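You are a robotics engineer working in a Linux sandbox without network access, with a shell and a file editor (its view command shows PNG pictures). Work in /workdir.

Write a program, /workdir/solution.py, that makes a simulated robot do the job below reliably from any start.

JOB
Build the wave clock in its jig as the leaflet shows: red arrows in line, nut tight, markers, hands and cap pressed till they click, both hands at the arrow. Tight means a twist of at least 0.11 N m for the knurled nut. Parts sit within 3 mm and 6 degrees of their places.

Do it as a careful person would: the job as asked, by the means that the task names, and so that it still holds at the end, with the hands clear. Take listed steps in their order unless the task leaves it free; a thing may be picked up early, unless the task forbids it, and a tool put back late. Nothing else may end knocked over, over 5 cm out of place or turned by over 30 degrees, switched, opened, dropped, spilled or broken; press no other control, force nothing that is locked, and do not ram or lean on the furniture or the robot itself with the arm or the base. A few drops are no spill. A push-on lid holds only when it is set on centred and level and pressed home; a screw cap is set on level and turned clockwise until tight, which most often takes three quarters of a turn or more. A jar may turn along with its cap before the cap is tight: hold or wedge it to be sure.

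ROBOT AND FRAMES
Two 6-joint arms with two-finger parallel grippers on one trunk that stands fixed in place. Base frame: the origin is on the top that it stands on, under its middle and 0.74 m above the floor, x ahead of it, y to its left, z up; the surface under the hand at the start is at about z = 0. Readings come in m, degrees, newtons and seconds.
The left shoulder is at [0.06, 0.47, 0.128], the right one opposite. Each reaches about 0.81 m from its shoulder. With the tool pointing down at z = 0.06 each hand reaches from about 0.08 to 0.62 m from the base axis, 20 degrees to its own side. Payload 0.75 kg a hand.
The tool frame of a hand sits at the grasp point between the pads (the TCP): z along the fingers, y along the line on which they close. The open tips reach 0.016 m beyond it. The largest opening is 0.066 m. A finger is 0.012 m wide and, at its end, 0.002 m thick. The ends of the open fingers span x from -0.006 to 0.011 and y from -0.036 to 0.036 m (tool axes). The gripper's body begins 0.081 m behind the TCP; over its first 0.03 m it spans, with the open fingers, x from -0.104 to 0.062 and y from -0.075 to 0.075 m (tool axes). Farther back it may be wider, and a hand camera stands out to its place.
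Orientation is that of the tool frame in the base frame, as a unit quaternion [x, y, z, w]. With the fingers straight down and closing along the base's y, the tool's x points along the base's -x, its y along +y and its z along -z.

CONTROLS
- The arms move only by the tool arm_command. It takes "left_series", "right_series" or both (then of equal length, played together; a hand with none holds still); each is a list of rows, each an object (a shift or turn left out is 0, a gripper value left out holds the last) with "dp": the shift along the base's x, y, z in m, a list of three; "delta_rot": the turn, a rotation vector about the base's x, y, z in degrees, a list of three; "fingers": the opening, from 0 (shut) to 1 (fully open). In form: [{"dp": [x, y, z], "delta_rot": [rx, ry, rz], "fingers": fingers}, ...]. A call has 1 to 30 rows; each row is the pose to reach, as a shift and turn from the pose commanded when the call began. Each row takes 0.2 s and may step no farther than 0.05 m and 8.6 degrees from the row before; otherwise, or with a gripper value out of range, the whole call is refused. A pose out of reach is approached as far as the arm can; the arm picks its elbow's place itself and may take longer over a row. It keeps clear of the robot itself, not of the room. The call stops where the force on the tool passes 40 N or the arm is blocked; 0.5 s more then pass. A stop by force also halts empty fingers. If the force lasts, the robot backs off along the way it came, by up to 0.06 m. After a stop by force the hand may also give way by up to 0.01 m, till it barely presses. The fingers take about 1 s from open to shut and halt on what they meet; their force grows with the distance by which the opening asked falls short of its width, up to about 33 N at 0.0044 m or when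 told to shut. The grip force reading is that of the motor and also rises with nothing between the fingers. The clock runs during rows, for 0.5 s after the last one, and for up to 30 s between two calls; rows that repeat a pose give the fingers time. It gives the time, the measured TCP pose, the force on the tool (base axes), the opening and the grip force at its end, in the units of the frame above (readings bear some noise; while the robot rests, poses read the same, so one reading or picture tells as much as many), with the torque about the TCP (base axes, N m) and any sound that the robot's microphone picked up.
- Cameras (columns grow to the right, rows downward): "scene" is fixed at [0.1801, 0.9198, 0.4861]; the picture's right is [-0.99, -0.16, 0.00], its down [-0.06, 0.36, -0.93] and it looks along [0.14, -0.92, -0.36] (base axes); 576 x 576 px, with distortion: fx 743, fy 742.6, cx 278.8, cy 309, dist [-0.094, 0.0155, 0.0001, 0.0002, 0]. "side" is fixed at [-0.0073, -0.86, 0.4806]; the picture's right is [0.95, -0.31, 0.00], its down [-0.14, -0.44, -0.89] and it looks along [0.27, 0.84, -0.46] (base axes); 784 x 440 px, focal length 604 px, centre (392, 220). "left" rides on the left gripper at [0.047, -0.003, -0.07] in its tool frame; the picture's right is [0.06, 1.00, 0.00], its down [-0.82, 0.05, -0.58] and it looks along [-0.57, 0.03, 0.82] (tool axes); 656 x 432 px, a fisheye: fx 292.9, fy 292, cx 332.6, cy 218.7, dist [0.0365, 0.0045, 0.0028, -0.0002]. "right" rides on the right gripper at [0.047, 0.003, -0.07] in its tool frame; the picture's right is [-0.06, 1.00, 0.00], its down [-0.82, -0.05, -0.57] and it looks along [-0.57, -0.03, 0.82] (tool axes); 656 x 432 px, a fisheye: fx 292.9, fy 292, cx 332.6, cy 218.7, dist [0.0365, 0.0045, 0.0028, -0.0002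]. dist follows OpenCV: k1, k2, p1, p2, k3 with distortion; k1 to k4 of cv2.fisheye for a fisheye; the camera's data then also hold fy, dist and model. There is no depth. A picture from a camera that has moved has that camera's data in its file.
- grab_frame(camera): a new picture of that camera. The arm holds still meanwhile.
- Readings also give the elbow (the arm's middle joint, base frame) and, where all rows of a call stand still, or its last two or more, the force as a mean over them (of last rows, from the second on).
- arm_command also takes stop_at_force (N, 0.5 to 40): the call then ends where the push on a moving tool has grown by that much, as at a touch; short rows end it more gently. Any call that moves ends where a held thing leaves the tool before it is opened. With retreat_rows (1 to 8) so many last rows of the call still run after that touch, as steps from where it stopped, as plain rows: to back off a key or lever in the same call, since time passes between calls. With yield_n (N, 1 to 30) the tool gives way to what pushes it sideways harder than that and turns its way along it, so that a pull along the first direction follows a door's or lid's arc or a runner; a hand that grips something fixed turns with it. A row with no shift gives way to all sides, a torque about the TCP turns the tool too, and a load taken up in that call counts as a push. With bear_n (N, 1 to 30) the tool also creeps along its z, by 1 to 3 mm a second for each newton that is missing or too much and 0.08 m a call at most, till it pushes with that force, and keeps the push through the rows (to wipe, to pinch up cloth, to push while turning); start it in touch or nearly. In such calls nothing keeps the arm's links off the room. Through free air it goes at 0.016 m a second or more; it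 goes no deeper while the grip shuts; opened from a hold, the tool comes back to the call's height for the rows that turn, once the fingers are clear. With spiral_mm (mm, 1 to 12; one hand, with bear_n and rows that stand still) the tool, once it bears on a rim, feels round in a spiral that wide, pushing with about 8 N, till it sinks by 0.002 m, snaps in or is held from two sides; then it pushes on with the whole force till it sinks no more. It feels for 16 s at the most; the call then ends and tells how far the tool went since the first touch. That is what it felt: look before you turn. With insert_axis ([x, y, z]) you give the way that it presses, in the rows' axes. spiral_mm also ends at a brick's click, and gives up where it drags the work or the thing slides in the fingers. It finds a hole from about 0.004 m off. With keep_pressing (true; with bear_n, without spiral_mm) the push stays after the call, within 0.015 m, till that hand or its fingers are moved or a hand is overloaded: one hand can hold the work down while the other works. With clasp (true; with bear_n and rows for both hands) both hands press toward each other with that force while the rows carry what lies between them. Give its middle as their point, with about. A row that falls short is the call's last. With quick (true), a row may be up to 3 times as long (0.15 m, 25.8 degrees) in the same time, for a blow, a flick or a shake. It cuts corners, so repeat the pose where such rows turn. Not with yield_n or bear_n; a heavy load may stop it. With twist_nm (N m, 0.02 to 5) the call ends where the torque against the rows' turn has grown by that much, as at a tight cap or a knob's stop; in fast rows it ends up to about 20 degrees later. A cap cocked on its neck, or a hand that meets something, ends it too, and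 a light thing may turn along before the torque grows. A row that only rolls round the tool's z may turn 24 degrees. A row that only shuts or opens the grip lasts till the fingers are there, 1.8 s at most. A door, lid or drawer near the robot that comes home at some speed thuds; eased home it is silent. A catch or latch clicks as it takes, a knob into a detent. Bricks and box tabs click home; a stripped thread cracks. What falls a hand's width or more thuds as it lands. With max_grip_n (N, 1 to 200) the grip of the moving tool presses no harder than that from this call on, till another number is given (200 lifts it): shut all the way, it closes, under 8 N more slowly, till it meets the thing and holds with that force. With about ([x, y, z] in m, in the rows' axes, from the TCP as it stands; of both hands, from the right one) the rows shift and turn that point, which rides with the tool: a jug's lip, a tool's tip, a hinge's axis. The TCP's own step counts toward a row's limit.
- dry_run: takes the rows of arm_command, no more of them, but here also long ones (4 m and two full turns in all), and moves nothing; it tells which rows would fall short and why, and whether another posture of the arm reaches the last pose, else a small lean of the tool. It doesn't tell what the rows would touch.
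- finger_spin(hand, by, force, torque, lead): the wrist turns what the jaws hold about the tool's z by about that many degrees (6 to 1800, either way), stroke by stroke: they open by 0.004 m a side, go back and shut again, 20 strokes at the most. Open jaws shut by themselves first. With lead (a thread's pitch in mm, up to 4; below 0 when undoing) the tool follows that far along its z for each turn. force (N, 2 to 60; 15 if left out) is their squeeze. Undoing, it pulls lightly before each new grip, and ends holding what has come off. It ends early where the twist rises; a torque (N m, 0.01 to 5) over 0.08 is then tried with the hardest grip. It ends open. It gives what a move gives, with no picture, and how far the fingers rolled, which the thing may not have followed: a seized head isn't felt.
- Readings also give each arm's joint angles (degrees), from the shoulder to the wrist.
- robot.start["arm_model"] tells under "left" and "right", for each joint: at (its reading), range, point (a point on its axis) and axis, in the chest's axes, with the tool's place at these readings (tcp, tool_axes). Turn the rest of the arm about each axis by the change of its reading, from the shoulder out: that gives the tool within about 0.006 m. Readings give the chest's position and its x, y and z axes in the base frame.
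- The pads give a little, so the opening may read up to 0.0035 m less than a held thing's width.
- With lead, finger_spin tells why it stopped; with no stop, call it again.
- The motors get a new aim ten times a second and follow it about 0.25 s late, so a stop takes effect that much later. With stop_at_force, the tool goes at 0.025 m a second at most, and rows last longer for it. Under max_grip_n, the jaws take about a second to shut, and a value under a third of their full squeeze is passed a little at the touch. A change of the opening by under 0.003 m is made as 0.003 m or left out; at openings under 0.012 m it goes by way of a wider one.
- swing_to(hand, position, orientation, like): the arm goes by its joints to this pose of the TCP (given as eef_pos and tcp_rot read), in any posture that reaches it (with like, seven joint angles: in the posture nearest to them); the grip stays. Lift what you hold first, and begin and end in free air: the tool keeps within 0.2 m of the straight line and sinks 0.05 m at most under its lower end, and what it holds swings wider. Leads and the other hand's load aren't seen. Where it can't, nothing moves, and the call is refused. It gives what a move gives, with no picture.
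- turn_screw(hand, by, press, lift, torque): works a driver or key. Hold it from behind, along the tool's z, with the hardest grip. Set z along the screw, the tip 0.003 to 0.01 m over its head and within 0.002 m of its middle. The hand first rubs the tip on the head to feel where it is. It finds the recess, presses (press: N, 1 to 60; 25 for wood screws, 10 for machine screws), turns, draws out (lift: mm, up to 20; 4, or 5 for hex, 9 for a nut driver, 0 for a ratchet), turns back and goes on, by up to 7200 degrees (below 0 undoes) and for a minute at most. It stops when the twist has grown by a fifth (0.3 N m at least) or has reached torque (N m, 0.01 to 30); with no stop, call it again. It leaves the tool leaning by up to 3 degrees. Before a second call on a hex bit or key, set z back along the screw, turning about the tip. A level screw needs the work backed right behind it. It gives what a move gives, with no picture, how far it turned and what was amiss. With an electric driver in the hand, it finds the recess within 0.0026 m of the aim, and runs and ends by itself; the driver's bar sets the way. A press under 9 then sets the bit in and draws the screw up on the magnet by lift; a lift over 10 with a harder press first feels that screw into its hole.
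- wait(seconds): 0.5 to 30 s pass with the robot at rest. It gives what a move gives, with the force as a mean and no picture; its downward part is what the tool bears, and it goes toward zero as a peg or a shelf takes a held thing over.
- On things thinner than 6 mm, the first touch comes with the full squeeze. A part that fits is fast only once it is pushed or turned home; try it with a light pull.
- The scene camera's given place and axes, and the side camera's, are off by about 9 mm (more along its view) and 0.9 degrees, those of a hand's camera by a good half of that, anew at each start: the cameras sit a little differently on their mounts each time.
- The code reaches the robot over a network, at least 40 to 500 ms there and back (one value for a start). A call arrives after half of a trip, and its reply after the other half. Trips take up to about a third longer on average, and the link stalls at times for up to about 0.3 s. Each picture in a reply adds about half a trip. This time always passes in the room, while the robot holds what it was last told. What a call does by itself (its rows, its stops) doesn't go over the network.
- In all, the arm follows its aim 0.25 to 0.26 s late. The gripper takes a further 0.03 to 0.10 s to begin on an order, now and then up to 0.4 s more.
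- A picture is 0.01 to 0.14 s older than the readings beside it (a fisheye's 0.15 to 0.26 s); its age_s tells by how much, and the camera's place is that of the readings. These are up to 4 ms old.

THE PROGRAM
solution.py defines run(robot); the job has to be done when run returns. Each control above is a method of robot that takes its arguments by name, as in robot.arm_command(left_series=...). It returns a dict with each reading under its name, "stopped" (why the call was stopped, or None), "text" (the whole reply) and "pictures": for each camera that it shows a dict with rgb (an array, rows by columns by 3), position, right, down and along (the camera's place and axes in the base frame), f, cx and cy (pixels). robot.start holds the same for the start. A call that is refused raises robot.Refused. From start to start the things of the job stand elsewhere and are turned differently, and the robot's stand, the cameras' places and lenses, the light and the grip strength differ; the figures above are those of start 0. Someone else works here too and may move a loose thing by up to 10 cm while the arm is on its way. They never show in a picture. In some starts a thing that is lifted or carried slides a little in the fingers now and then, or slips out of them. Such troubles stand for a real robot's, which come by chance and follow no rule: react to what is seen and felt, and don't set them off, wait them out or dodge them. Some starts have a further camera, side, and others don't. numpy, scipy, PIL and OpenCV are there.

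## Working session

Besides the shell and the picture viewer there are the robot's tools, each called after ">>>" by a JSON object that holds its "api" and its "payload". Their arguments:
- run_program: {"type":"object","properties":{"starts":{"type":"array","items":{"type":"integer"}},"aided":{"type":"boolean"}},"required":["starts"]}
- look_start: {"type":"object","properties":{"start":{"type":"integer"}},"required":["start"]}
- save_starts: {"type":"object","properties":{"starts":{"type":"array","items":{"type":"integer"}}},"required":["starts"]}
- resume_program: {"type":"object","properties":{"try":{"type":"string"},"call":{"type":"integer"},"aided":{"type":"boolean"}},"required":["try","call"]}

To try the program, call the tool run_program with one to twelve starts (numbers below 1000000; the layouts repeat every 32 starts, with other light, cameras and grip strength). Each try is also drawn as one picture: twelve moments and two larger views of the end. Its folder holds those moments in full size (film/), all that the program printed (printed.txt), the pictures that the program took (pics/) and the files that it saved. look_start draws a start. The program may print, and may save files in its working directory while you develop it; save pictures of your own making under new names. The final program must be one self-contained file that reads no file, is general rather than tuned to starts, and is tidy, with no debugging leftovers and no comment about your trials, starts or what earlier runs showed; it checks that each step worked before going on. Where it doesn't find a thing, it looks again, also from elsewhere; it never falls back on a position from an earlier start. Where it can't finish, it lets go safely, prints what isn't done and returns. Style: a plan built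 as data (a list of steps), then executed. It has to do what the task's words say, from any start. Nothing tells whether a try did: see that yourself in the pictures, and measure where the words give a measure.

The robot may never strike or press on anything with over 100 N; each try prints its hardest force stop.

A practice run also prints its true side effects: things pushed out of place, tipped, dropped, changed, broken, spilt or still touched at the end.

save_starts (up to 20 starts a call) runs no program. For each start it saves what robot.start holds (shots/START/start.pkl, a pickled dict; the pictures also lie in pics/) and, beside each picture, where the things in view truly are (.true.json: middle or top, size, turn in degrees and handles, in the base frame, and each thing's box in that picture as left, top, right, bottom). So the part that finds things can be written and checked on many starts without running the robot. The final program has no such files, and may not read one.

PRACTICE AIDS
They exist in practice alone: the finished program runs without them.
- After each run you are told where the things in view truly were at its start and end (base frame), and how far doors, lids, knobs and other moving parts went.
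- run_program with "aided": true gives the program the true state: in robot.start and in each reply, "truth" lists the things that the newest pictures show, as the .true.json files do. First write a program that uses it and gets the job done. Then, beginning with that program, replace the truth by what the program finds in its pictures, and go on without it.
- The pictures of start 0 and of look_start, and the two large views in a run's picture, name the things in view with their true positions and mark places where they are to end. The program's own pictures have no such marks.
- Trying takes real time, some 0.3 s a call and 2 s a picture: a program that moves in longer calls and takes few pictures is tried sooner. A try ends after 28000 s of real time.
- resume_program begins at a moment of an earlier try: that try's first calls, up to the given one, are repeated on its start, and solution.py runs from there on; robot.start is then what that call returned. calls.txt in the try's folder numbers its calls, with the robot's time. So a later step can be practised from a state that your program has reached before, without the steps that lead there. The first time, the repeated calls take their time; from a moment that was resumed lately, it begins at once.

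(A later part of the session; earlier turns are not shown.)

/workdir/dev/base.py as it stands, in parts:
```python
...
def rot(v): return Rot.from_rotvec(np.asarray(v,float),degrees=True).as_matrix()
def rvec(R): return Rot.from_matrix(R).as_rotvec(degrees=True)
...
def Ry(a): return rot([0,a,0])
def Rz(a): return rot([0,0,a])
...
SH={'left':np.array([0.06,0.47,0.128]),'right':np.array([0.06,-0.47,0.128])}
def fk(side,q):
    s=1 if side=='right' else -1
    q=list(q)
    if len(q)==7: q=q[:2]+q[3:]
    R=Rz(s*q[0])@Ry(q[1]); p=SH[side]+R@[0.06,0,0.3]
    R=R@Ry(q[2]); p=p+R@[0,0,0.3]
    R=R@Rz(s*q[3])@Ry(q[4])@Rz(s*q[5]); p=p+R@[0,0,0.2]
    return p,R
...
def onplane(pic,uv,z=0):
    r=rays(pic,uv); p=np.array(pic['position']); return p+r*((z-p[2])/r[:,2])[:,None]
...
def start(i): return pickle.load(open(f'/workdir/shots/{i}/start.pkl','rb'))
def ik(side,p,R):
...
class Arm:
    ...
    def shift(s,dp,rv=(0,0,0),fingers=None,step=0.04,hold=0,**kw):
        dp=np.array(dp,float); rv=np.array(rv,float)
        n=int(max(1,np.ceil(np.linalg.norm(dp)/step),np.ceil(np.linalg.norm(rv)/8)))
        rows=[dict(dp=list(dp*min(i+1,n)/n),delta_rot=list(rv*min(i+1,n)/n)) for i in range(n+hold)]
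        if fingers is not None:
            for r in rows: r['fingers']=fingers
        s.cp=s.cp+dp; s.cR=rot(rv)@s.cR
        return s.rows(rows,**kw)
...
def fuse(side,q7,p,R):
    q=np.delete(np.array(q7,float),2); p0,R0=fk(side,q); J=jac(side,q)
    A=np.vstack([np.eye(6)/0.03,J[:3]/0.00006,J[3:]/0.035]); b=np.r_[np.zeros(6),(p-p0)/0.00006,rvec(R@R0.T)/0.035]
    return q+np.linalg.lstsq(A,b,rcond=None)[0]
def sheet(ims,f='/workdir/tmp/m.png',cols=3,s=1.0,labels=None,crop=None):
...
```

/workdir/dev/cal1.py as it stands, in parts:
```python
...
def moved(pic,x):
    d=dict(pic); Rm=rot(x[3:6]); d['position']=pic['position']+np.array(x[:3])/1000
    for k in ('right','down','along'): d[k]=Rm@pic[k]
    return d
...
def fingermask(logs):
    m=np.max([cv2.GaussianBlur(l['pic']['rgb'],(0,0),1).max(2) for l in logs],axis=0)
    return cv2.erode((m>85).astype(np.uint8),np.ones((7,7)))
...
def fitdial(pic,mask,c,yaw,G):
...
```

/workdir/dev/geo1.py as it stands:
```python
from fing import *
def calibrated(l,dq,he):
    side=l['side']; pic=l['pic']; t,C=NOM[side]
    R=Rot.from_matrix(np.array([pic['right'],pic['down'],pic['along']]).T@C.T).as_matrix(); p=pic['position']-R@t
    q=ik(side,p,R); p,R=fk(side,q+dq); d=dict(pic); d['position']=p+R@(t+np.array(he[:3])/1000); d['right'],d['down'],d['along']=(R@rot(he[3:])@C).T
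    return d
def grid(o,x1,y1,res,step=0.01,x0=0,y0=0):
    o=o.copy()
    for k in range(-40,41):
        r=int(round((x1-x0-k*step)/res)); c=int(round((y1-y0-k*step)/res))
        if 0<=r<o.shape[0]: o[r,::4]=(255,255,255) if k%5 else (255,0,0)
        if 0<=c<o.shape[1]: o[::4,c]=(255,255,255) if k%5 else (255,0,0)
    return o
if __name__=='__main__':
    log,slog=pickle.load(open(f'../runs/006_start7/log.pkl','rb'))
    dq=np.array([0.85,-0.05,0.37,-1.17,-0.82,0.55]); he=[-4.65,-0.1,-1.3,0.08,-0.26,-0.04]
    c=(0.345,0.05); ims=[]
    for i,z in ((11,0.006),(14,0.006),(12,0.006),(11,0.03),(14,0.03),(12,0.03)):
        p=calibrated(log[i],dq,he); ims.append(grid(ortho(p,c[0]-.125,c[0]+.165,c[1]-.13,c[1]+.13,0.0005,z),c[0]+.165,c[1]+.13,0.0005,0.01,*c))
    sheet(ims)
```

View /workdir/start0/pics/000_scene.png

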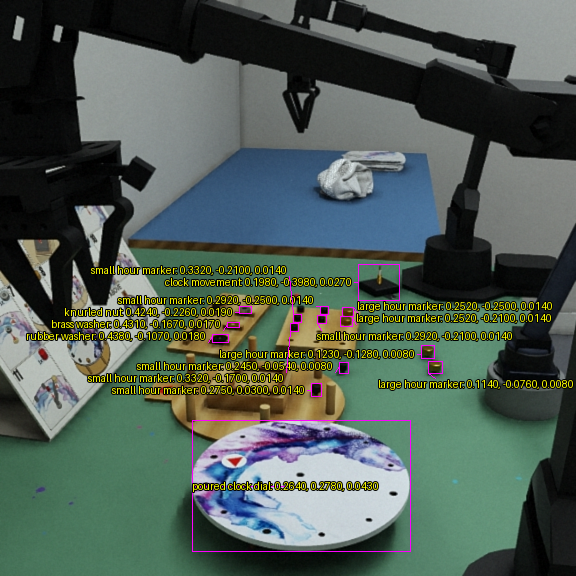

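View /workdir/start0/pics/000_side.png

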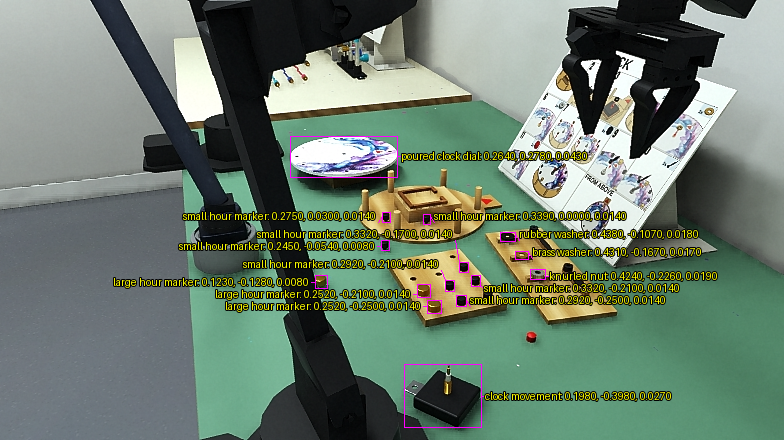

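```bash
cd /workdir; cat > solution.py <<'EOF'
import sys,time; sys.path.insert(0,'/workdir/dev')
from base import *
def run(robot):
    L=Arm(robot,'left'); log=[]
    rng=np.random.default_rng(1)
    D=[np.array(t['centre']) for t in robot.start['truth'] if 'dial' in t['name']][0]
    def ok(p,Rt):
        q=ik('left',p,Rt)
        return not (q is None or q[2]<28 or q[2]>150 or q[1]>66 or q[1]<-60 or not 22<q[4]<120 or abs(q[3])>100 or abs(q[5])>150)
    def pathok(p,Rt):
        rv=rvec(Rt@L.cR.T)
        return np.linalg.norm(rv)<150 and all(ok(L.cp+(p-L.cp)*u,rot(rv*u)@L.cR) for u in np.linspace(0,1,15))
    def snap(tag):
        pic=L.pic(); log.append(dict(side='left',tag=tag,q=L.q.copy(),p=L.p.copy(),R=L.R.copy(),w=L.w,F=L.F.copy(),cp=L.cp.copy(),cR=L.cR.copy(),pic=pic))
    n=0
    while n<60:
        az=rng.uniform(0,360); el=rng.uniform(40,88); d=rng.uniform(0.17,0.33)
        u=Rz(az)@Ry(-el)@[1,0,0]; cam=D+u*d
        a=-u; x=np.cross(a,rng.normal(size=3)); x/=np.linalg.norm(x)
        Rt=np.c_[x,np.cross(a,x),a]@Ry(rng.uniform(35,55)); p=cam-Rt@[0.047,0,-0.07]
        if p[2]<0.12 or p[0]>0.47 or p[1]<0.12 or Rt[2,2]>-0.3 or not ok(p,Rt) or not pathok(p,Rt): continue
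        L.shift(p-L.cp,rvec(Rt@L.cR.T),hold=3); snap('dial'); n+=1
        if n%6==0:
            for j,dd in ((0,2),(0,-2),(5,5),(5,-5),(3,4),(3,-4))[(n//6%3)*2:][:2]:
                q=ik('left',L.cp,L.cR); q[j]+=dd; p,Rt=fk('left',q); L.shift(p-L.cp,rvec(Rt@L.cR.T),hold=3); snap('dial')
    pickle.dump((log,[]),open('log.pkl','wb'))
EOF
python3 - <<'EOF'
import json
print(json.load(open('/workdir/shots/4/pics/000_scene.true.json'))['things'][:3])
for i in range(32):
    T=json.load(open(f'/workdir/shots/{i}/pics/000_scene.true.json'))['things']
    print(i,[(t['centre'][:2]) for t in T if 'dial' in t['name']],end='; ')
EOF
```

```text
[{'name': 'clock movement', 'centre': [0.288, -0.407, 0.027], 'size': [0.056, 0.078, 0.054], 'yaw': -147.0, 'tilt': 0, 'foot_top_z': [0.0, 0.055], 'box': [255, 468, 345, 538]}, {'name': 'poured clock dial', 'centre': [0.288, 0.282, 0.043], 'size': [0.22, 0.22, 0.006], 'yaw': -117.0, 'tilt': 0, 'foot_top_z': [0.04, 0.046], 'box': [-4, 192, 136, 254]}, {'name': 'rubber washer', 'centre': [0.473, -0.167, 0.018], 'size': [0.024, 0.024, 0.003], 'yaw': -62.0, 'tilt': 0, 'foot_top_z': [0.016, 0.019], 'box': [310, 322, 329, 334]}]
0 [[0.264, 0.278]]; 1 [[0.346, 0.338]]; 2 [[0.294, 0.398]]; 3 [[0.315, 0.283]]; 4 [[0.288, 0.282]]; 5 [[0.284, 0.268]]; 6 [[0.279, 0.329]]; 7 [[0.262, 0.298]]; 8 [[0.253, 0.246]]; 9 [[0.28, 0.289]]; 10 [[0.302, 0.242]]; 11 [[0.271, 0.347]]; 12 [[0.305, 0.4]]; 13 [[0.282, 0.318]]; 14 [[0.348, 0.346]]; 15 [[0.306, 0.408]]; 16 [[0.32, 0.358]]; 17 [[0.305, 0.325]]; 18 [[0.331, 0.401]]; 19 [[0.265, 0.336]]; 20 [[0.353, 0.325]]; 21 [[0.261, 0.246]]; 22 [[0.254, 0.354]]; 23 [[0.309, 0.303]]; 24 [[0.138, 0.236]]; 25 [[0.226, 0.225]]; 26 [[0.383, 0.282]]; 27 [[0.348, 0.311]]; 28 [[0.154, 0.251]]; 29 [[0.347, 0.269]]; 30 [[0.301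, 0.228]]; 31 [[0.294, 0.302]]; 
```

>>> {"api": "run_program", "payload": {"starts": [7,9,0], "aided": true}}

```text
start 7: the program ran to its end; ended at 266 s after 160 calls; force stops 0; side effects: none; picture: runs/007_start7/film.png
truly, at the start (base frame, m): clock movement middle [0.312, -0.411, 0.027], turned 35.0 degrees; poured clock dial middle [0.262, 0.298, 0.043], turned -95.0 degrees; rubber washer middle [0.407, -0.141, 0.018], turned -88.0 degrees; brass washer middle [0.408, -0.201, 0.017], turned -88.0 degrees; knurled nut middle [0.41, -0.261, 0.019], turned -88.0 degrees; large hour marker middle [0.095, -0.017, 0.008], turned -29.0 degrees; large hour marker middle [0.252, -0.17, 0.014], turned -90.0 degrees; large hour marker middle [0.21, -0.12, 0.008], turned -91.0 degrees; large hour marker middle [0.136, -0.248, 0.008], turned -51.0 degrees; small hour marker middle [0.292, -0.13, 0.014], turned -90.0 degrees; small hour marker middle [0.292, -0.17, 0.014], turned -90.0 degrees; small hour marker middle [0.292, -0.21, 0.014], turned -90.0 degrees; small hour marker middle [0.277, -0.317, 0.008], turned -36.0 degrees; small hour marker middle [0.394, -0.067, 0.008], turned 31.0 degrees; small hour marker middle [0.332, -0.17, 0.014], turned -90.0 degrees; small hour marker middle [0.332, -0.21, 0.014], turned -90.0 degrees
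truly, at the end (base frame, m): clock movement middle [0.312, -0.411, 0.027], turned 35.0 degrees; poured clock dial middle [0.262, 0.298, 0.043], turned -95.0 degrees; rubber washer middle [0.407, -0.141, 0.018], turned -88.0 degrees; brass washer middle [0.408, -0.201, 0.017], turned -88.0 degrees; knurled nut middle [0.41, -0.261, 0.019], turned -88.0 degrees; large hour marker middle [0.095, -0.017, 0.008], turned -29.0 degrees; large hour marker middle [0.252, -0.17, 0.014], turned -90.0 degrees; large hour marker middle [0.21, -0.12, 0.008], turned -91.0 degrees; large hour marker middle [0.136, -0.248, 0.008], turned -51.0 degrees; small hour marker middle [0.292, -0.13, 0.014], turned -90.0 degrees; small hour marker middle [0.292, -0.17, 0.014], turned -90.0 degrees; small hour marker middle [0.292, -0.21, 0.014], turned -90.0 degrees; small hour marker middle [0.277, -0.317, 0.008], turned -36.0 degrees; small hour marker middle [0.394, -0.067, 0.008], turned 31.0 degrees; small hour marker middle [0.332, -0.17, 0.014], turned -90.0 degrees; small hour marker middle [0.332, -0.21, 0.014], turned -90.0 degrees

start 9: the program ran to its end; ended at 291 s after 160 calls; force stops 0; side effects: none; picture: runs/007_start9/film.png
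truly, at the start (base frame, m): clock movement middle [0.232, -0.349, 0.027], turned -53.0 degrees; poured clock dial middle [0.28, 0.289, 0.043], turned -106.0 degrees; rubber washer middle [0.331, -0.125, 0.018], turned -93.0 degrees; brass washer middle [0.328, -0.185, 0.017], turned -93.0 degrees; knurled nut middle [0.325, -0.244, 0.019], turned -93.0 degrees; large hour marker middle [0.094, -0.094, 0.008], turned 155.0 degrees; large hour marker middle [0.112, -0.013, 0.008], turned -27.0 degrees; large hour marker middle [0.058, -0.242, 0.008], turned -75.0 degrees; large hour marker middle [0.099, -0.179, 0.008], turned -120.0 degrees; small hour marker middle [0.199, -0.133, 0.014], turned -85.0 degrees; small hour marker middle [0.202, -0.172, 0.014], turned -85.0 degrees; small hour marker middle [0.206, -0.212, 0.014], turned -85.0 degrees; small hour marker middle [0.209, -0.252, 0.014], turned -85.0 degrees; small hour marker middle [0.239, -0.129, 0.014], turned -85.0 degrees; small hour marker middle [0.242, -0.169, 0.014], turned -85.0 degrees; small hour marker middle [0.246, -0.209, 0.014], turned -85.0 degrees
truly, at the end (base frame, m): clock movement middle [0.232, -0.349, 0.027], turned -53.0 degrees; poured clock dial middle [0.28, 0.289, 0.043], turned -106.0 degrees; rubber washer middle [0.331, -0.125, 0.018], turned -93.0 degrees; brass washer middle [0.328, -0.185, 0.017], turned -93.0 degrees; knurled nut middle [0.325, -0.244, 0.019], turned -93.0 degrees; large hour marker middle [0.094, -0.094, 0.008], turned 155.0 degrees; large hour marker middle [0.112, -0.013, 0.008], turned -27.0 degrees; large hour marker middle [0.058, -0.242, 0.008], turned -75.0 degrees; large hour marker middle [0.099, -0.179, 0.008], turned -120.0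 degrees; small hour marker middle [0.199, -0.133, 0.014], turned -85.0 degrees; small hour marker middle [0.202, -0.172, 0.014], turned -85.0 degrees; small hour marker middle [0.206, -0.212, 0.014], turned -85.0 degrees; small hour marker middle [0.209, -0.252, 0.014], turned -85.0 degrees; small hour marker middle [0.239, -0.129, 0.014], turned -85.0 degrees; small hour marker middle [0.242, -0.169, 0.014], turned -85.0 degrees; small hour marker middle [0.246, -0.209, 0.014], turned -85.0 degrees

start 0: the program ran to its end; ended at 232 s after 160 calls; force stops 0; side effects: none; picture: runs/007_start0/film.png
truly, at the start (base frame, m): clock movement middle [0.198, -0.398, 0.027], turned 38.0 degrees; poured clock dial middle [0.264, 0.278, 0.043], turned -101.0 degrees; rubber washer middle [0.438, -0.107, 0.018], turned -97.0 degrees; brass washer middle [0.431, -0.167, 0.017], turned -97.0 degrees; knurled nut middle [0.424, -0.226, 0.019], turned -97.0 degrees; large hour marker middle [0.123, -0.128, 0.008], turned -44.0 degrees; large hour marker middle [0.114, -0.076, 0.008], turned -20.0 degrees; large hour marker middle [0.252, -0.21, 0.014], turned -90.0 degrees; large hour marker middle [0.252, -0.25, 0.014], turned -90.0 degrees; small hour marker middle [0.275, 0.03, 0.014], turned -112.0 degrees; small hour marker middle [0.245, -0.054, 0.008], turned 134.0 degrees; small hour marker middle [0.292, -0.21, 0.014], turned -90.0 degrees; small hour marker middle [0.292, -0.25, 0.014], turned -90.0 degrees; small hour marker middle [0.339, 0.0, 0.014], turned 25.0 degrees; small hour marker middle [0.332, -0.17, 0.014], turned -90.0 degrees; small hour marker middle [0.332, -0.21, 0.014], turned -90.0 degrees
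truly, at the end (base frame, m): clock movement middle [0.198, -0.398, 0.027], turned 38.0 degrees; poured clock dial middle [0.264, 0.278, 0.043], turned -101.0 degrees; rubber washer middle [0.438, -0.107, 0.018], turned -97.0 degrees; brass washer middle [0.431, -0.167, 0.017], turned -97.0 degrees; knurled nut middle [0.424, -0.226, 0.019], turned -97.0 degrees; large hour marker middle [0.123, -0.128, 0.008], turned -44.0 degrees; large hour marker middle [0.114, -0.076, 0.008], turned -20.0 degrees; large hour marker middle [0.252, -0.21, 0.014], turned -90.0 degrees; large hour marker middle [0.252, -0.25, 0.014], turned -90.0 degrees; small hour marker middle [0.275, 0.03, 0.014], turned -112.0 degrees; small hour marker middle [0.245, -0.054, 0.008], turned 134.0 degrees; small hour marker middle [0.292, -0.21, 0.014], turned -90.0 degrees; small hour marker middle [0.292, -0.25, 0.014], turned -90.0 degrees; small hour marker middle [0.339, 0.0, 0.014], turned 25.0 degrees; small hour marker middle [0.332, -0.17, 0.014], turned -90.0 degrees; small hour marker middle [0.332, -0.21, 0.014], turned -90.0 degrees
```

```bash
cd /workdir/dev; cat > id1.py <<'EOF'
from geo1 import *
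import sys
for st in (7,9,0):
    log,_=pickle.load(open(f'../runs/007_start{st}/log.pkl','rb'))
    T=[t for t in json.load(open(f'../shots/{st}/pics/000_scene.true.json'))['things'] if 'dial' in t['name']][0]
    mask=fingermask(log); c=np.array(T['centre'])
    z=np.zeros(12)
    for it in range(3):
        out=[]
        for l in log:
            p=calibrated(l,z[:6],z[6:])
            try: x,r,ids,P,t=fitdial(p,mask,c,T['yaw'],[0.0968,0.0044,0.0043,0.0033])
            except Exception as e: continue
            good=len(np.unique(ids[abs(r)<0.7]))>=8 and np.median(abs(r))<0.45
            if good: out.append((l,moved(p,x),ids,t))
        def f(z):
            e=[]
            for l,m,_,_ in out:
                p=calibrated(l,z[:6],z[6:]); A=np.array([p[k] for k in('right','down','along')]).T; B=np.array([m[k] for k in('right','down','along')]).T
                e.append(np.r_[(m['position']-p['position'])*1000,rvec(B@A.T)*4])
            return np.r_[np.ravel(e),z/5]
        z=least_squares(f,z,loss='soft_l1').x
        print(st,len(out),z.round(2),np.median(abs(f(z)[:-12].reshape(-1,6)),0))
    pickle.dump((z,[({k:(v if k!='pic' else {a:b for a,b in v.items() if a!='rgb'}) for k,v in l.items()},{a:b for a,b in m.items() if a!='rgb'},ids,t) for l,m,ids,t in out]),open(f'../tmp/id{st}.pkl','wb'))
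EOF
time python3 id1.py
```

```text
7 70 [ 0.63 -0.09  0.34 -0.84 -0.87  0.75 -4.52 -0.31 -0.75  0.26 -0.03 -0.33] [0.6817 0.7891 0.3803 0.9884 0.8243 0.3006]
7 72 [ 0.63 -0.1   0.35 -0.85 -0.88  0.78 -4.6  -0.34 -0.73  0.26 -0.03 -0.33] [0.6637 0.864  0.4216 1.0058 0.7818 0.291 ]
7 72 [ 0.64 -0.08  0.33 -0.86 -0.86  0.78 -4.62 -0.32 -0.74  0.27 -0.02 -0.34] [0.6753 0.883  0.4155 1.0024 0.8072 0.2748]
9 64 [ 0.57 -1.56  1.51  0.04 -2.49  1.06  0.26 -1.17 -3.03  0.21  0.25 -0.11] [1.4806 2.1193 2.2957 0.5888 0.6522 0.4303]
9 63 [ 0.6  -1.56  1.55  0.02 -2.54  1.14  0.2  -1.33 -3.24  0.2   0.27 -0.06] [1.5258 2.0619 2.2431 0.6893 0.6844 0.4129]
9 63 [ 0.61 -1.56  1.55  0.02 -2.54  1.11  0.23 -1.25 -3.36  0.22  0.26 -0.1 ] [1.571  2.0753 2.356  0.6151 0.6054 0.4531]
0 70 [ 0.65  1.21 -1.57 -2.7   2.05  1.24  0.69 -1.23 -4.33 -0.11 -0.23 -0.24] [0.9454 1.1699 1.1653 0.4553 0.4082 0.1234]
0 72 [ 0.67  1.22 -1.61 -2.69  2.08  1.28  0.49 -1.3  -4.4  -0.1  -0.21 -0.23] [0.8822 1.1734 1.1457 0.4117 0.4156 0.1461]
0 71 [ 0.66  1.21 -1.59 -2.7   2.07  1.27  0.52 -1.27 -4.37 -0.11 -0.21 -0.24] [0.8898 1.1331 1.156  0.4316 0.4256 0.1312]
real	0m57.857s
user	0m57.849s
sys	0m0.260s
```

```bash
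cd /workdir/dev; cat > id2.py <<'EOF'
from geo1 import *
def frames(side,q):
    s=1 if side=='right' else -1
    o=[];R=np.eye(3);p=SH[side].copy()
    for i,(ax,d) in enumerate((((0,0,s),(0,0,0)),((0,1,0),(.06,0,.3)),((0,1,0),(0,0,.3)),((0,0,s),(0,0,0)),((0,1,0),(0,0,0)),((0,0,s),(0,0,.2)))):
        o.append((p.copy(),R@ax,R.copy())); R=R@rot(np.array(ax)*q[i]); p=p+R@d
    return o,p,R
def grav(side,q):
    o,p,R=frames(side,q); pts=[(1,(o[1][0]+o[2][0])/2+0.3*(o[2][0]-o[1][0])/2,0.8),(2,(o[2][0]+o[3][0])/2,0.8),(5,p-0.12*R[:,2],0.75)]
    return np.array([sum(np.cross(c-o[i][0],[0,0,-9.81*m])@o[i][1] for k,c,m in pts if k>=i) for i in range(6)])
def prep(st):
    z,V=pickle.load(open(f'../tmp/id{st}.pkl','rb'))
    T=[t for t in json.load(open(f'../shots/{st}/pics/000_scene.true.json'))['things'] if 'dial' in t['name']][0]; c=np.array(T['centre'])
    out=[];qp=None
    for l,m,ids,t in V:
        p0=calibrated(l,z[:6],z[6:]); 
        def res(p,g):
            d=dict(p); d['f']*=1+g[0]/100; d['fy']*=1+g[0]/100; d['cx']+=g[1]; d['cy']+=g[2]; d['dist']=np.array(d['dist'])+[g[3]/100,0,0,0]
            X=onplane(d,t,0.046); 
            a=np.radians(T['yaw']+g[11]+90+30*ids); h=c[:2]+g[9:11]/1000+(((ids>=0)&(ids<12))*(0.0968+g[4]/1000))[:,None]*np.c_[np.cos(a),np.sin(a)]
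            r=np.where(ids<0,0.11,np.where(ids==12,0.0044+g[5]/1000,np.where(ids%3==0,0.0043+g[6]/1000,0.0033+g[7]/1000)))
            e=(np.linalg.norm(X[:,:2]-h,axis=1)-r); X2=onplane(d,t+[1,0],0.046); X3=onplane(d,t+[0,1],0.046)
            n=(X[:,:2]-h); n/=np.linalg.norm(n,axis=1)[:,None]; sc=np.hypot(((X2-X)[:,:2]*n).sum(1),((X3-X)[:,:2]*n).sum(1))
            return e/sc-g[8]*np.where(ids<0,1,-1)
        g=np.zeros(12); rm=res(m,g); k=abs(rm)<0.9; r=res(p0,g)
        A=np.array([p0[k] for k in('right','down','along')]).T; B=np.array([m[k] for k in('right','down','along')]).T
        x0=np.r_[(m['position']-p0['position'])*1000,rvec(B@A.T)]
        Jp=np.array([(res(moved(m,e*1e-2),g)-rm)/1e-2 for e in np.eye(6)]).T; Jg=np.array([(res(m,e*1e-2)-rm)/1e-2 for e in np.eye(12)]).T
        q=fuse('left',l['q'],l['p'],l['R']); 
        out.append(dict(r=(rm-Jp@x0)[k],Jp=Jp[k],Jg=Jg[k],q=q,cam=p0['position'],dq=q-qp if qp is not None else np.zeros(6),lag=ik('left',l['cp'],l['cR'])-q,x0=x0)); qp=q
    return z,out
def feats(v,names):
    o,p,R=frames('left',v['q']); c=v['cam']; tau=grav('left',v['q']); F=[];P=[];N=[]
    tw=lambda pt,ax: np.r_[np.cross(ax,c-pt)*1000*np.pi/180,ax]; tr=lambda d: np.r_[d,0,0,0]
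    J=[tw(a,b) for a,b,_ in o]
    def add(n,fs,s):
        if n in names:
            for i,f in enumerate(fs): F.append(f); P.append(s); N.append(n)
    add('off',J,3); add('he',[tr(R[:,i]) for i in range(3)],5); add('her',[tw(c,R[:,i]) for i in range(3)],1)
    add('base',[tr(e) for e in np.eye(3)],5); add('baser',[tw(o[0][0],e) for e in np.eye(3)[:2]],1)
    add('sag',[J[i]*tau[i] for i in range(1,5)],1)
    add('sign',[J[i]*np.tanh(tau[i]/0.05) for i in range(1,5)],1)
    add('lash',[J[i]*np.sign(v['dq'][i]) for i in range(6)],1)
    add('gain',[J[i]*(v['q'][i]-[-30,0,90,0,80,0][i])/57 for i in range(6)],2)
    add('sin',[J[i]*f(np.radians(v['q'][i])) for i in range(6) for f in (np.sin,np.cos)],1)
    add('sin2',[J[i]*f(2*np.radians(v['q'][i])) for i in range(6) for f in (np.sin,np.cos)],1)
    add('len',[tr(o[2][2][:,0]),tr(o[2][2][:,2]),tr(o[3][2][:,2])],3)
    add('twist',[tw(o[1][0],o[1][2][:,0]),tw(o[2][0],o[2][2][:,0]),tw(o[2][0],o[2][2][:,2]),tw(o[3][0],o[3][2][:,0]),tw(o[4][0],o[4][2][:,0]),tw(o[5][0],o[5][2][:,0])],1)
    return np.array(F).T,np.array(P),N
def fit(V,names,sp=0.3,sr=0.05,intr=1,show=True):
    _,P,N=feats(V[0],names); n=len(P)+12; Pg=np.array([intr,3*intr,3*intr,intr,1,1,1,1,1,.3,.3,.3]); pr=np.r_[P,Pg]
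    A=np.diag(1/pr**2); b=np.zeros(n); cc=0; S=[]; ld=0
    for v in V:
        F,_,_=feats(v,names); J=np.c_[v['Jp']@F,v['Jg']]/0.4; r=v['r']/0.4; Jp=v['Jp']/0.4*np.r_[[sp]*3,[sr]*3]
        M=np.linalg.inv(Jp.T@Jp+np.eye(6)); W=lambda X: X-Jp@(M@(Jp.T@X)); A+=J.T@W(J); b-=J.T@W(r); cc+=r@W(r); S.append((J,r,Jp,M)); ld-=np.linalg.slogdet(M)[1]
    x=np.linalg.solve(A,b); ev=cc-b@x+np.linalg.slogdet(A)[1]+2*np.log(pr).sum()+ld
    dev=np.array([-M@Jp.T@(r+J@x) for J,r,Jp,M in S])*np.r_[[sp]*3,[sr]*3]
    print(names[3:],'ev %.0f'%ev,'dev',dev.std(0).round(2))
    if show:
        sd=np.sqrt(np.diag(np.linalg.inv(A)))
        for nm in names: 
            k=[i for i in range(len(N)) if N[i]==nm]; print('    ',nm,x[k].round(2),'+-',sd[k].round(2))
        print('     intr,geo',x[-12:].round(2))
    return dev
if __name__=='__main__':
  D={st:prep(st) for st in (7,9,0)}; pickle.dump(D,open('../tmp/id2.pkl','wb'))
  for st,(z,V) in D.items():
    print('START',st); B=['off','he','her']
    fit(V,B,intr=1e-3,show=False); fit(V,B,show=True)
    for e in ('base','baser','sag','sign','lash','gain','sin','sin2','len','twist'): fit(V,B+[e],show=False)
EOF
time python3 id2.py
```

```text
START 7
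[] ev 6903 dev [0.25 0.27 0.45 0.1  0.06 0.05]
[] ev 6829 dev [0.26 0.26 0.45 0.1  0.05 0.05]
     off [-0.02  0.17 -0.26 -0.1   0.15 -1.77] +- [0.06 0.02 0.02 0.01 0.01 0.84]
     he [-0.37 -1.43  0.9 ] +- [0.12 0.61 0.11]
     her [-0.17  0.02 -1.32] +- [0.03 0.04 0.84]
     intr,geo [-0.35 -0.96 -0.21  0.27 -0.48 -0.06 -0.03 -0.03  0.35  0.7   0.03 -0.5 ]
['base'] ev 6818 dev [0.27 0.26 0.45 0.1  0.05 0.05]
['baser'] ev 5552 dev [0.14 0.16 0.15 0.02 0.02 0.02]
['sag'] ev 6547 dev [0.32 0.32 0.41 0.08 0.04 0.04]
['sign'] ev 6702 dev [0.3  0.31 0.44 0.09 0.04 0.04]
['lash'] ev 6851 dev [0.27 0.28 0.44 0.1  0.05 0.05]
['gain'] ev 6532 dev [0.29 0.31 0.42 0.08 0.04 0.04]
['sin'] ev 6486 dev [0.28 0.34 0.39 0.08 0.04 0.04]
['sin2'] ev 6544 dev [0.29 0.35 0.4  0.08 0.04 0.04]
['len'] ev 6822 dev [0.27 0.24 0.44 0.09 0.05 0.05]
['twist'] ev 6535 dev [0.17 0.16 0.51 0.08 0.06 0.04]
START 9
[] ev 5790 dev [0.25 0.17 0.26 0.03 0.03 0.03]
[] ev 5763 dev [0.25 0.17 0.24 0.03 0.03 0.03]
     off [ 0.31  1.64 -1.85 -0.21  0.26 -1.09] +- [0.06 0.02 0.03 0.01 0.01 0.78]
     he [ 1.36 -1.24  0.87] +- [0.13 0.65 0.12]
     her [-0.16 -0.06 -0.62] +- [0.03 0.04 0.78]
     intr,geo [-0.12 -0.84  0.02  0.3  -0.46 -0.08 -0.05 -0.05  0.35  6.48 -4.5  -0.92]
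['base'] ev 4920 dev [0.12 0.12 0.2  0.02 0.04 0.02]
['baser'] ev 5730 dev [0.26 0.17 0.23 0.03 0.02 0.04]
['sag'] ev 5760 dev [0.25 0.19 0.2  0.03 0.03 0.03]
['sign'] ev 5780 dev [0.24 0.17 0.24 0.03 0.03 0.03]
['lash'] ev 5817 dev [0.24 0.18 0.23 0.03 0.03 0.03]
['gain'] ev 5736 dev [0.24 0.17 0.21 0.03 0.03 0.04]
['sin'] ev 5747 dev [0.24 0.17 0.2  0.03 0.03 0.04]
['sin2'] ev 5770 dev [0.25 0.17 0.19 0.03 0.03 0.04]
['len'] ev 5518 dev [0.34 0.24 0.38 0.04 0.03 0.03]
['twist'] ev 5795 dev [0.23 0.18 0.25 0.03 0.02 0.03]
START 0
[] ev 7090 dev [0.26 0.28 0.45 0.07 0.02 0.04]
[] ev 7096 dev [0.26 0.27 0.45 0.07 0.02 0.04]
     off [-0.23 -0.79  1.01  0.05 -0.16 -0.62] +- [0.06 0.02 0.02 0.01 0.01 0.67]
     he [ 0.04 -0.77 -0.85] +- [0.12 0.57 0.12]
     her [ 0.1   0.14 -0.72] +- [0.03 0.04 0.67]
     intr,geo [ 0.04 -0.23 -0.81 -0.06 -0.47 -0.05 -0.02 -0.03  0.32 -3.32  3.33  0.41]
['base'] ev 6729 dev [0.13 0.23 0.41 0.07 0.03 0.03]
['baser'] ev 7067 dev [0.26 0.27 0.43 0.07 0.02 0.03]
['sag'] ev 7081 dev [0.21 0.25 0.44 0.07 0.02 0.04]
['sign'] ev 7089 dev [0.25 0.27 0.43 0.07 0.02 0.04]
['lash'] ev 7140 dev [0.25 0.27 0.44 0.07 0.03 0.03]
['gain'] ev 7068 dev [0.18 0.23 0.43 0.07 0.04 0.03]
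['sin'] ev 7065 dev [0.18 0.24 0.42 0.07 0.04 0.03]
['sin2'] ev 7082 dev [0.19 0.24 0.42 0.07 0.04 0.03]
['len'] ev 6911 dev [0.21 0.25 0.47 0.07 0.03 0.03]
['twist'] ev 7117 dev [0.27 0.27 0.44 0.07 0.02 0.03]
real	0m4.717s
user	0m4.831s
sys	0m0.052s
```

```bash
cd /workdir/dev; cat > id3.py <<'EOF'
from id2 import *
D=pickle.load(open('../tmp/id2.pkl','rb'))
for st,(z,V) in D.items():
    print('START',st,z[:6].round(2)); B=['off','he','her','base','baser']
    fit(V,B,intr=1e-3,sp=.1,sr=.03,show=False); fit(V,B,sp=.1,sr=.03,show=True)
    for e in ('sag','sign','lash','gain','sin','sin2','len','twist'): fit(V,B+[e],sp=.1,sr=.03,show=False)
    s=start(st); print(s['chest position'],s['chest axes'])
EOF
time python3 id3.py | sed "s/'base', 'baser'//"
```

```text
START 7 [ 0.64 -0.08  0.33 -0.86 -0.86  0.78]
[] ev 5413 dev [0.07 0.08 0.1  0.02 0.02 0.02]
[] ev 5387 dev [0.07 0.08 0.09 0.02 0.02 0.02]
     off [-0.67  0.76 -0.17  0.13  0.09  0.05] +- [0.26 0.02 0.01 0.01 0.01 0.63]
     he [0.06 0.1  0.46] +- [0.08 0.46 0.07]
     her [-0.19 -0.05  0.5 ] +- [0.03 0.04 0.63]
     base [-2.08 -1.85 -0.05] +- [0.82 0.95 0.08]
     baser [-0.07 -0.73] +- [0.01 0.02]
     intr,geo [-0.12 -0.97 -0.24  0.16 -0.49 -0.07 -0.04 -0.04  0.33  0.13  0.15  0.2 ]
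[, 'sag'] ev 5406 dev [0.07 0.08 0.09 0.02 0.02 0.01]
[, 'sign'] ev 5410 dev [0.07 0.08 0.09 0.02 0.02 0.01]
[, 'lash'] ev 5442 dev [0.06 0.08 0.09 0.02 0.02 0.02]
[, 'gain'] ev 5397 dev [0.06 0.07 0.09 0.02 0.02 0.02]
[, 'sin'] ev 5402 dev [0.06 0.07 0.09 0.02 0.02 0.01]
[, 'sin2'] ev 5430 dev [0.06 0.07 0.09 0.02 0.02 0.01]
[, 'len'] ev 5356 dev [0.06 0.08 0.09 0.02 0.02 0.02]
[, 'twist'] ev 5408 dev [0.06 0.07 0.09 0.02 0.02 0.01]
[0.0, -0.0001, 0.1281] [[1.0, 0.0, 0.0], [0.0, 1.0, 0.0], [0.0, 0.0, 1.0]]
START 9 [ 0.61 -1.56  1.55  0.02 -2.54  1.11]
[] ev 4742 dev [0.05 0.07 0.1  0.02 0.02 0.02]
[] ev 4735 dev [0.05 0.07 0.1  0.02 0.02 0.02]
     off [-1.03  1.81 -1.95 -0.26  0.32 -0.4 ] +- [0.23 0.03 0.01 0.01 0.01 0.56]
     he [ 1.72 -0.73  0.29] +- [0.09 0.47 0.08]
     her [-0.15 -0.02  0.05] +- [0.03 0.04 0.56]
     base [-11.07  -0.49  -1.24] +- [0.79 0.95 0.09]
     baser [-0.16 -0.12] +- [0.02 0.02]
     intr,geo [-0.07 -0.77 -0.07  0.18 -0.49 -0.1  -0.07 -0.07  0.32  0.18  0.1   0.43]
[, 'sag'] ev 4752 dev [0.05 0.06 0.1  0.02 0.02 0.02]
[, 'sign'] ev 4753 dev [0.05 0.07 0.1  0.02 0.02 0.02]
[, 'lash'] ev 4788 dev [0.05 0.07 0.1  0.02 0.02 0.02]
[, 'gain'] ev 4744 dev [0.05 0.06 0.09 0.02 0.02 0.02]
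[, 'sin'] ev 4762 dev [0.05 0.06 0.09 0.02 0.02 0.01]
[, 'sin2'] ev 4776 dev [0.05 0.06 0.09 0.02 0.02 0.01]
[, 'len'] ev 4729 dev [0.05 0.06 0.1  0.02 0.02 0.02]
[, 'twist'] ev 4764 dev [0.05 0.06 0.09 0.02 0.02 0.02]
[0.0002, -0.0002, 0.1279] [[1.0, 0.0004, 0.0], [-0.0004, 1.0, 0.0], [0.0, 0.0, 1.0]]
START 0 [ 0.66  1.21 -1.59 -2.7   2.07  1.27]
[] ev 7238 dev [0.07 0.09 0.24 0.04 0.02 0.02]
[] ev 7222 dev [0.07 0.09 0.24 0.04 0.02 0.02]
     off [ 0.1  -1.2   1.16  0.05 -0.1   0.1 ] +- [0.23 0.03 0.01 0.01 0.01 0.39]
     he [ 0.25 -0.15 -1.39] +- [0.08 0.33 0.08]
     her [0.09 0.17 0.01] +- [0.03 0.04 0.39]
     base [ 5.2  -2.69 -1.33] +- [0.81 0.85 0.08]
     baser [0.12 0.16] +- [0.02 0.02]
     intr,geo [-0.14 -0.26 -0.88  0.06 -0.48 -0.05 -0.02 -0.04  0.32  0.14  0.09  0.04]
[, 'sag'] ev 7197 dev [0.06 0.09 0.23 0.04 0.02 0.02]
[, 'sign'] ev 7240 dev [0.06 0.09 0.24 0.04 0.02 0.02]
[, 'lash'] ev 7276 dev [0.06 0.09 0.24 0.04 0.02 0.02]
[, 'gain'] ev 7230 dev [0.06 0.09 0.24 0.04 0.02 0.02]
[, 'sin'] ev 7211 dev [0.06 0.09 0.23 0.04 0.02 0.02]
[, 'sin2'] ev 7244 dev [0.07 0.09 0.23 0.04 0.02 0.02]
[, 'len'] ev 7218 dev [0.06 0.09 0.24 0.04 0.02 0.02]
[, 'twist'] ev 7174 dev [0.06 0.09 0.23 0.04 0.02 0.02]
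[0.0001, 0.0001, 0.1279] [[1.0, 0.0004, 0.0], [-0.0004, 1.0, 0.0], [0.0, 0.0, 1.0]]
real	0m2.402s
user	0m2.531s
sys	0m0.066s
```

```bash
cd /workdir
cd dev; python3 - <<'EOF'
from base import *
for i in (0,7,9,12,20,31):
    s=start(i)
    for side in SH:
        p,R=fk(side,s[side+'_joint angles']); print(i,side,((np.array(s[side+'_eef_pos'])-p)*1000).round(1),rvec(Rot.from_quat(s[side+'_tcp_rot']).as_matrix()@R.T).round(2),end=' | ')
    print()
s=start(9); print(s['left_eef_pos'],s['left_tcp_rot'],{k:v for k,v in s['pictures']['left'].items() if k!='rgb'})
log,_=pickle.load(open('../runs/006_start7/log.pkl','rb'))
sheet([log[i]['pic']['rgb'] for i in (14,17,37,40,42,33)],cols=2)
EOF
```

```text
0 left [-0.4  0.   0.2] [ 0.02 -0.01  0.08] | 0 right [-0.2  0.  -0.1] [-0.01 -0.09 -0.07] | 
7 left [-0.6  0.1  0.1] [ 0.01 -0.01  0.08] | 7 right [-0.3  0.5  0.1] [-0.01  0.03 -0.09] | 
9 left [-0.5  0.1  0.4] [ 0.02 -0.11  0.08] | 9 right [-0.3 -0.1  0.1] [ 0.02 -0.14  0.  ] | 
12 left [-0.5 -0.3  0.3] [-0.01  0.   -0.01] | 12 right [-0.4 -0.1  0.5] [ 0.09 -0.14  0.05] | 
20 left [-0.6 -0.3  0.3] [ 0.03 -0.08  0.04] | 20 right [-0.5  0.3 -0.3] [ 0.03  0.09 -0.01] | 
31 left [-0.5 -0.2  0.7] [ 0.01 -0.08 -0.02] | 31 right [ 0.1  0.1 -0.1] [-0.11 -0.01 -0.01] | 
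[0.3954, 0.4699, 0.2035] [0.002, 1.0, 0.001, -0.006] {'position': array([0.3494, 0.4664, 0.2746]), 'right': array([-0.0565,  0.9984,  0.0034]), 'down': array([0.8244, 0.0447, 0.5643]), 'along': array([ 0.5632,  0.0347, -0.8256]), 'f': 292.9, 'cx': 332.6, 'cy': 218.7, 'fy': 292.0, 'dist': array([ 0.0365,  0.0045,  0.0028, -0.0002]), 'model': 'fisheye', 'age_s': 0.227}
```

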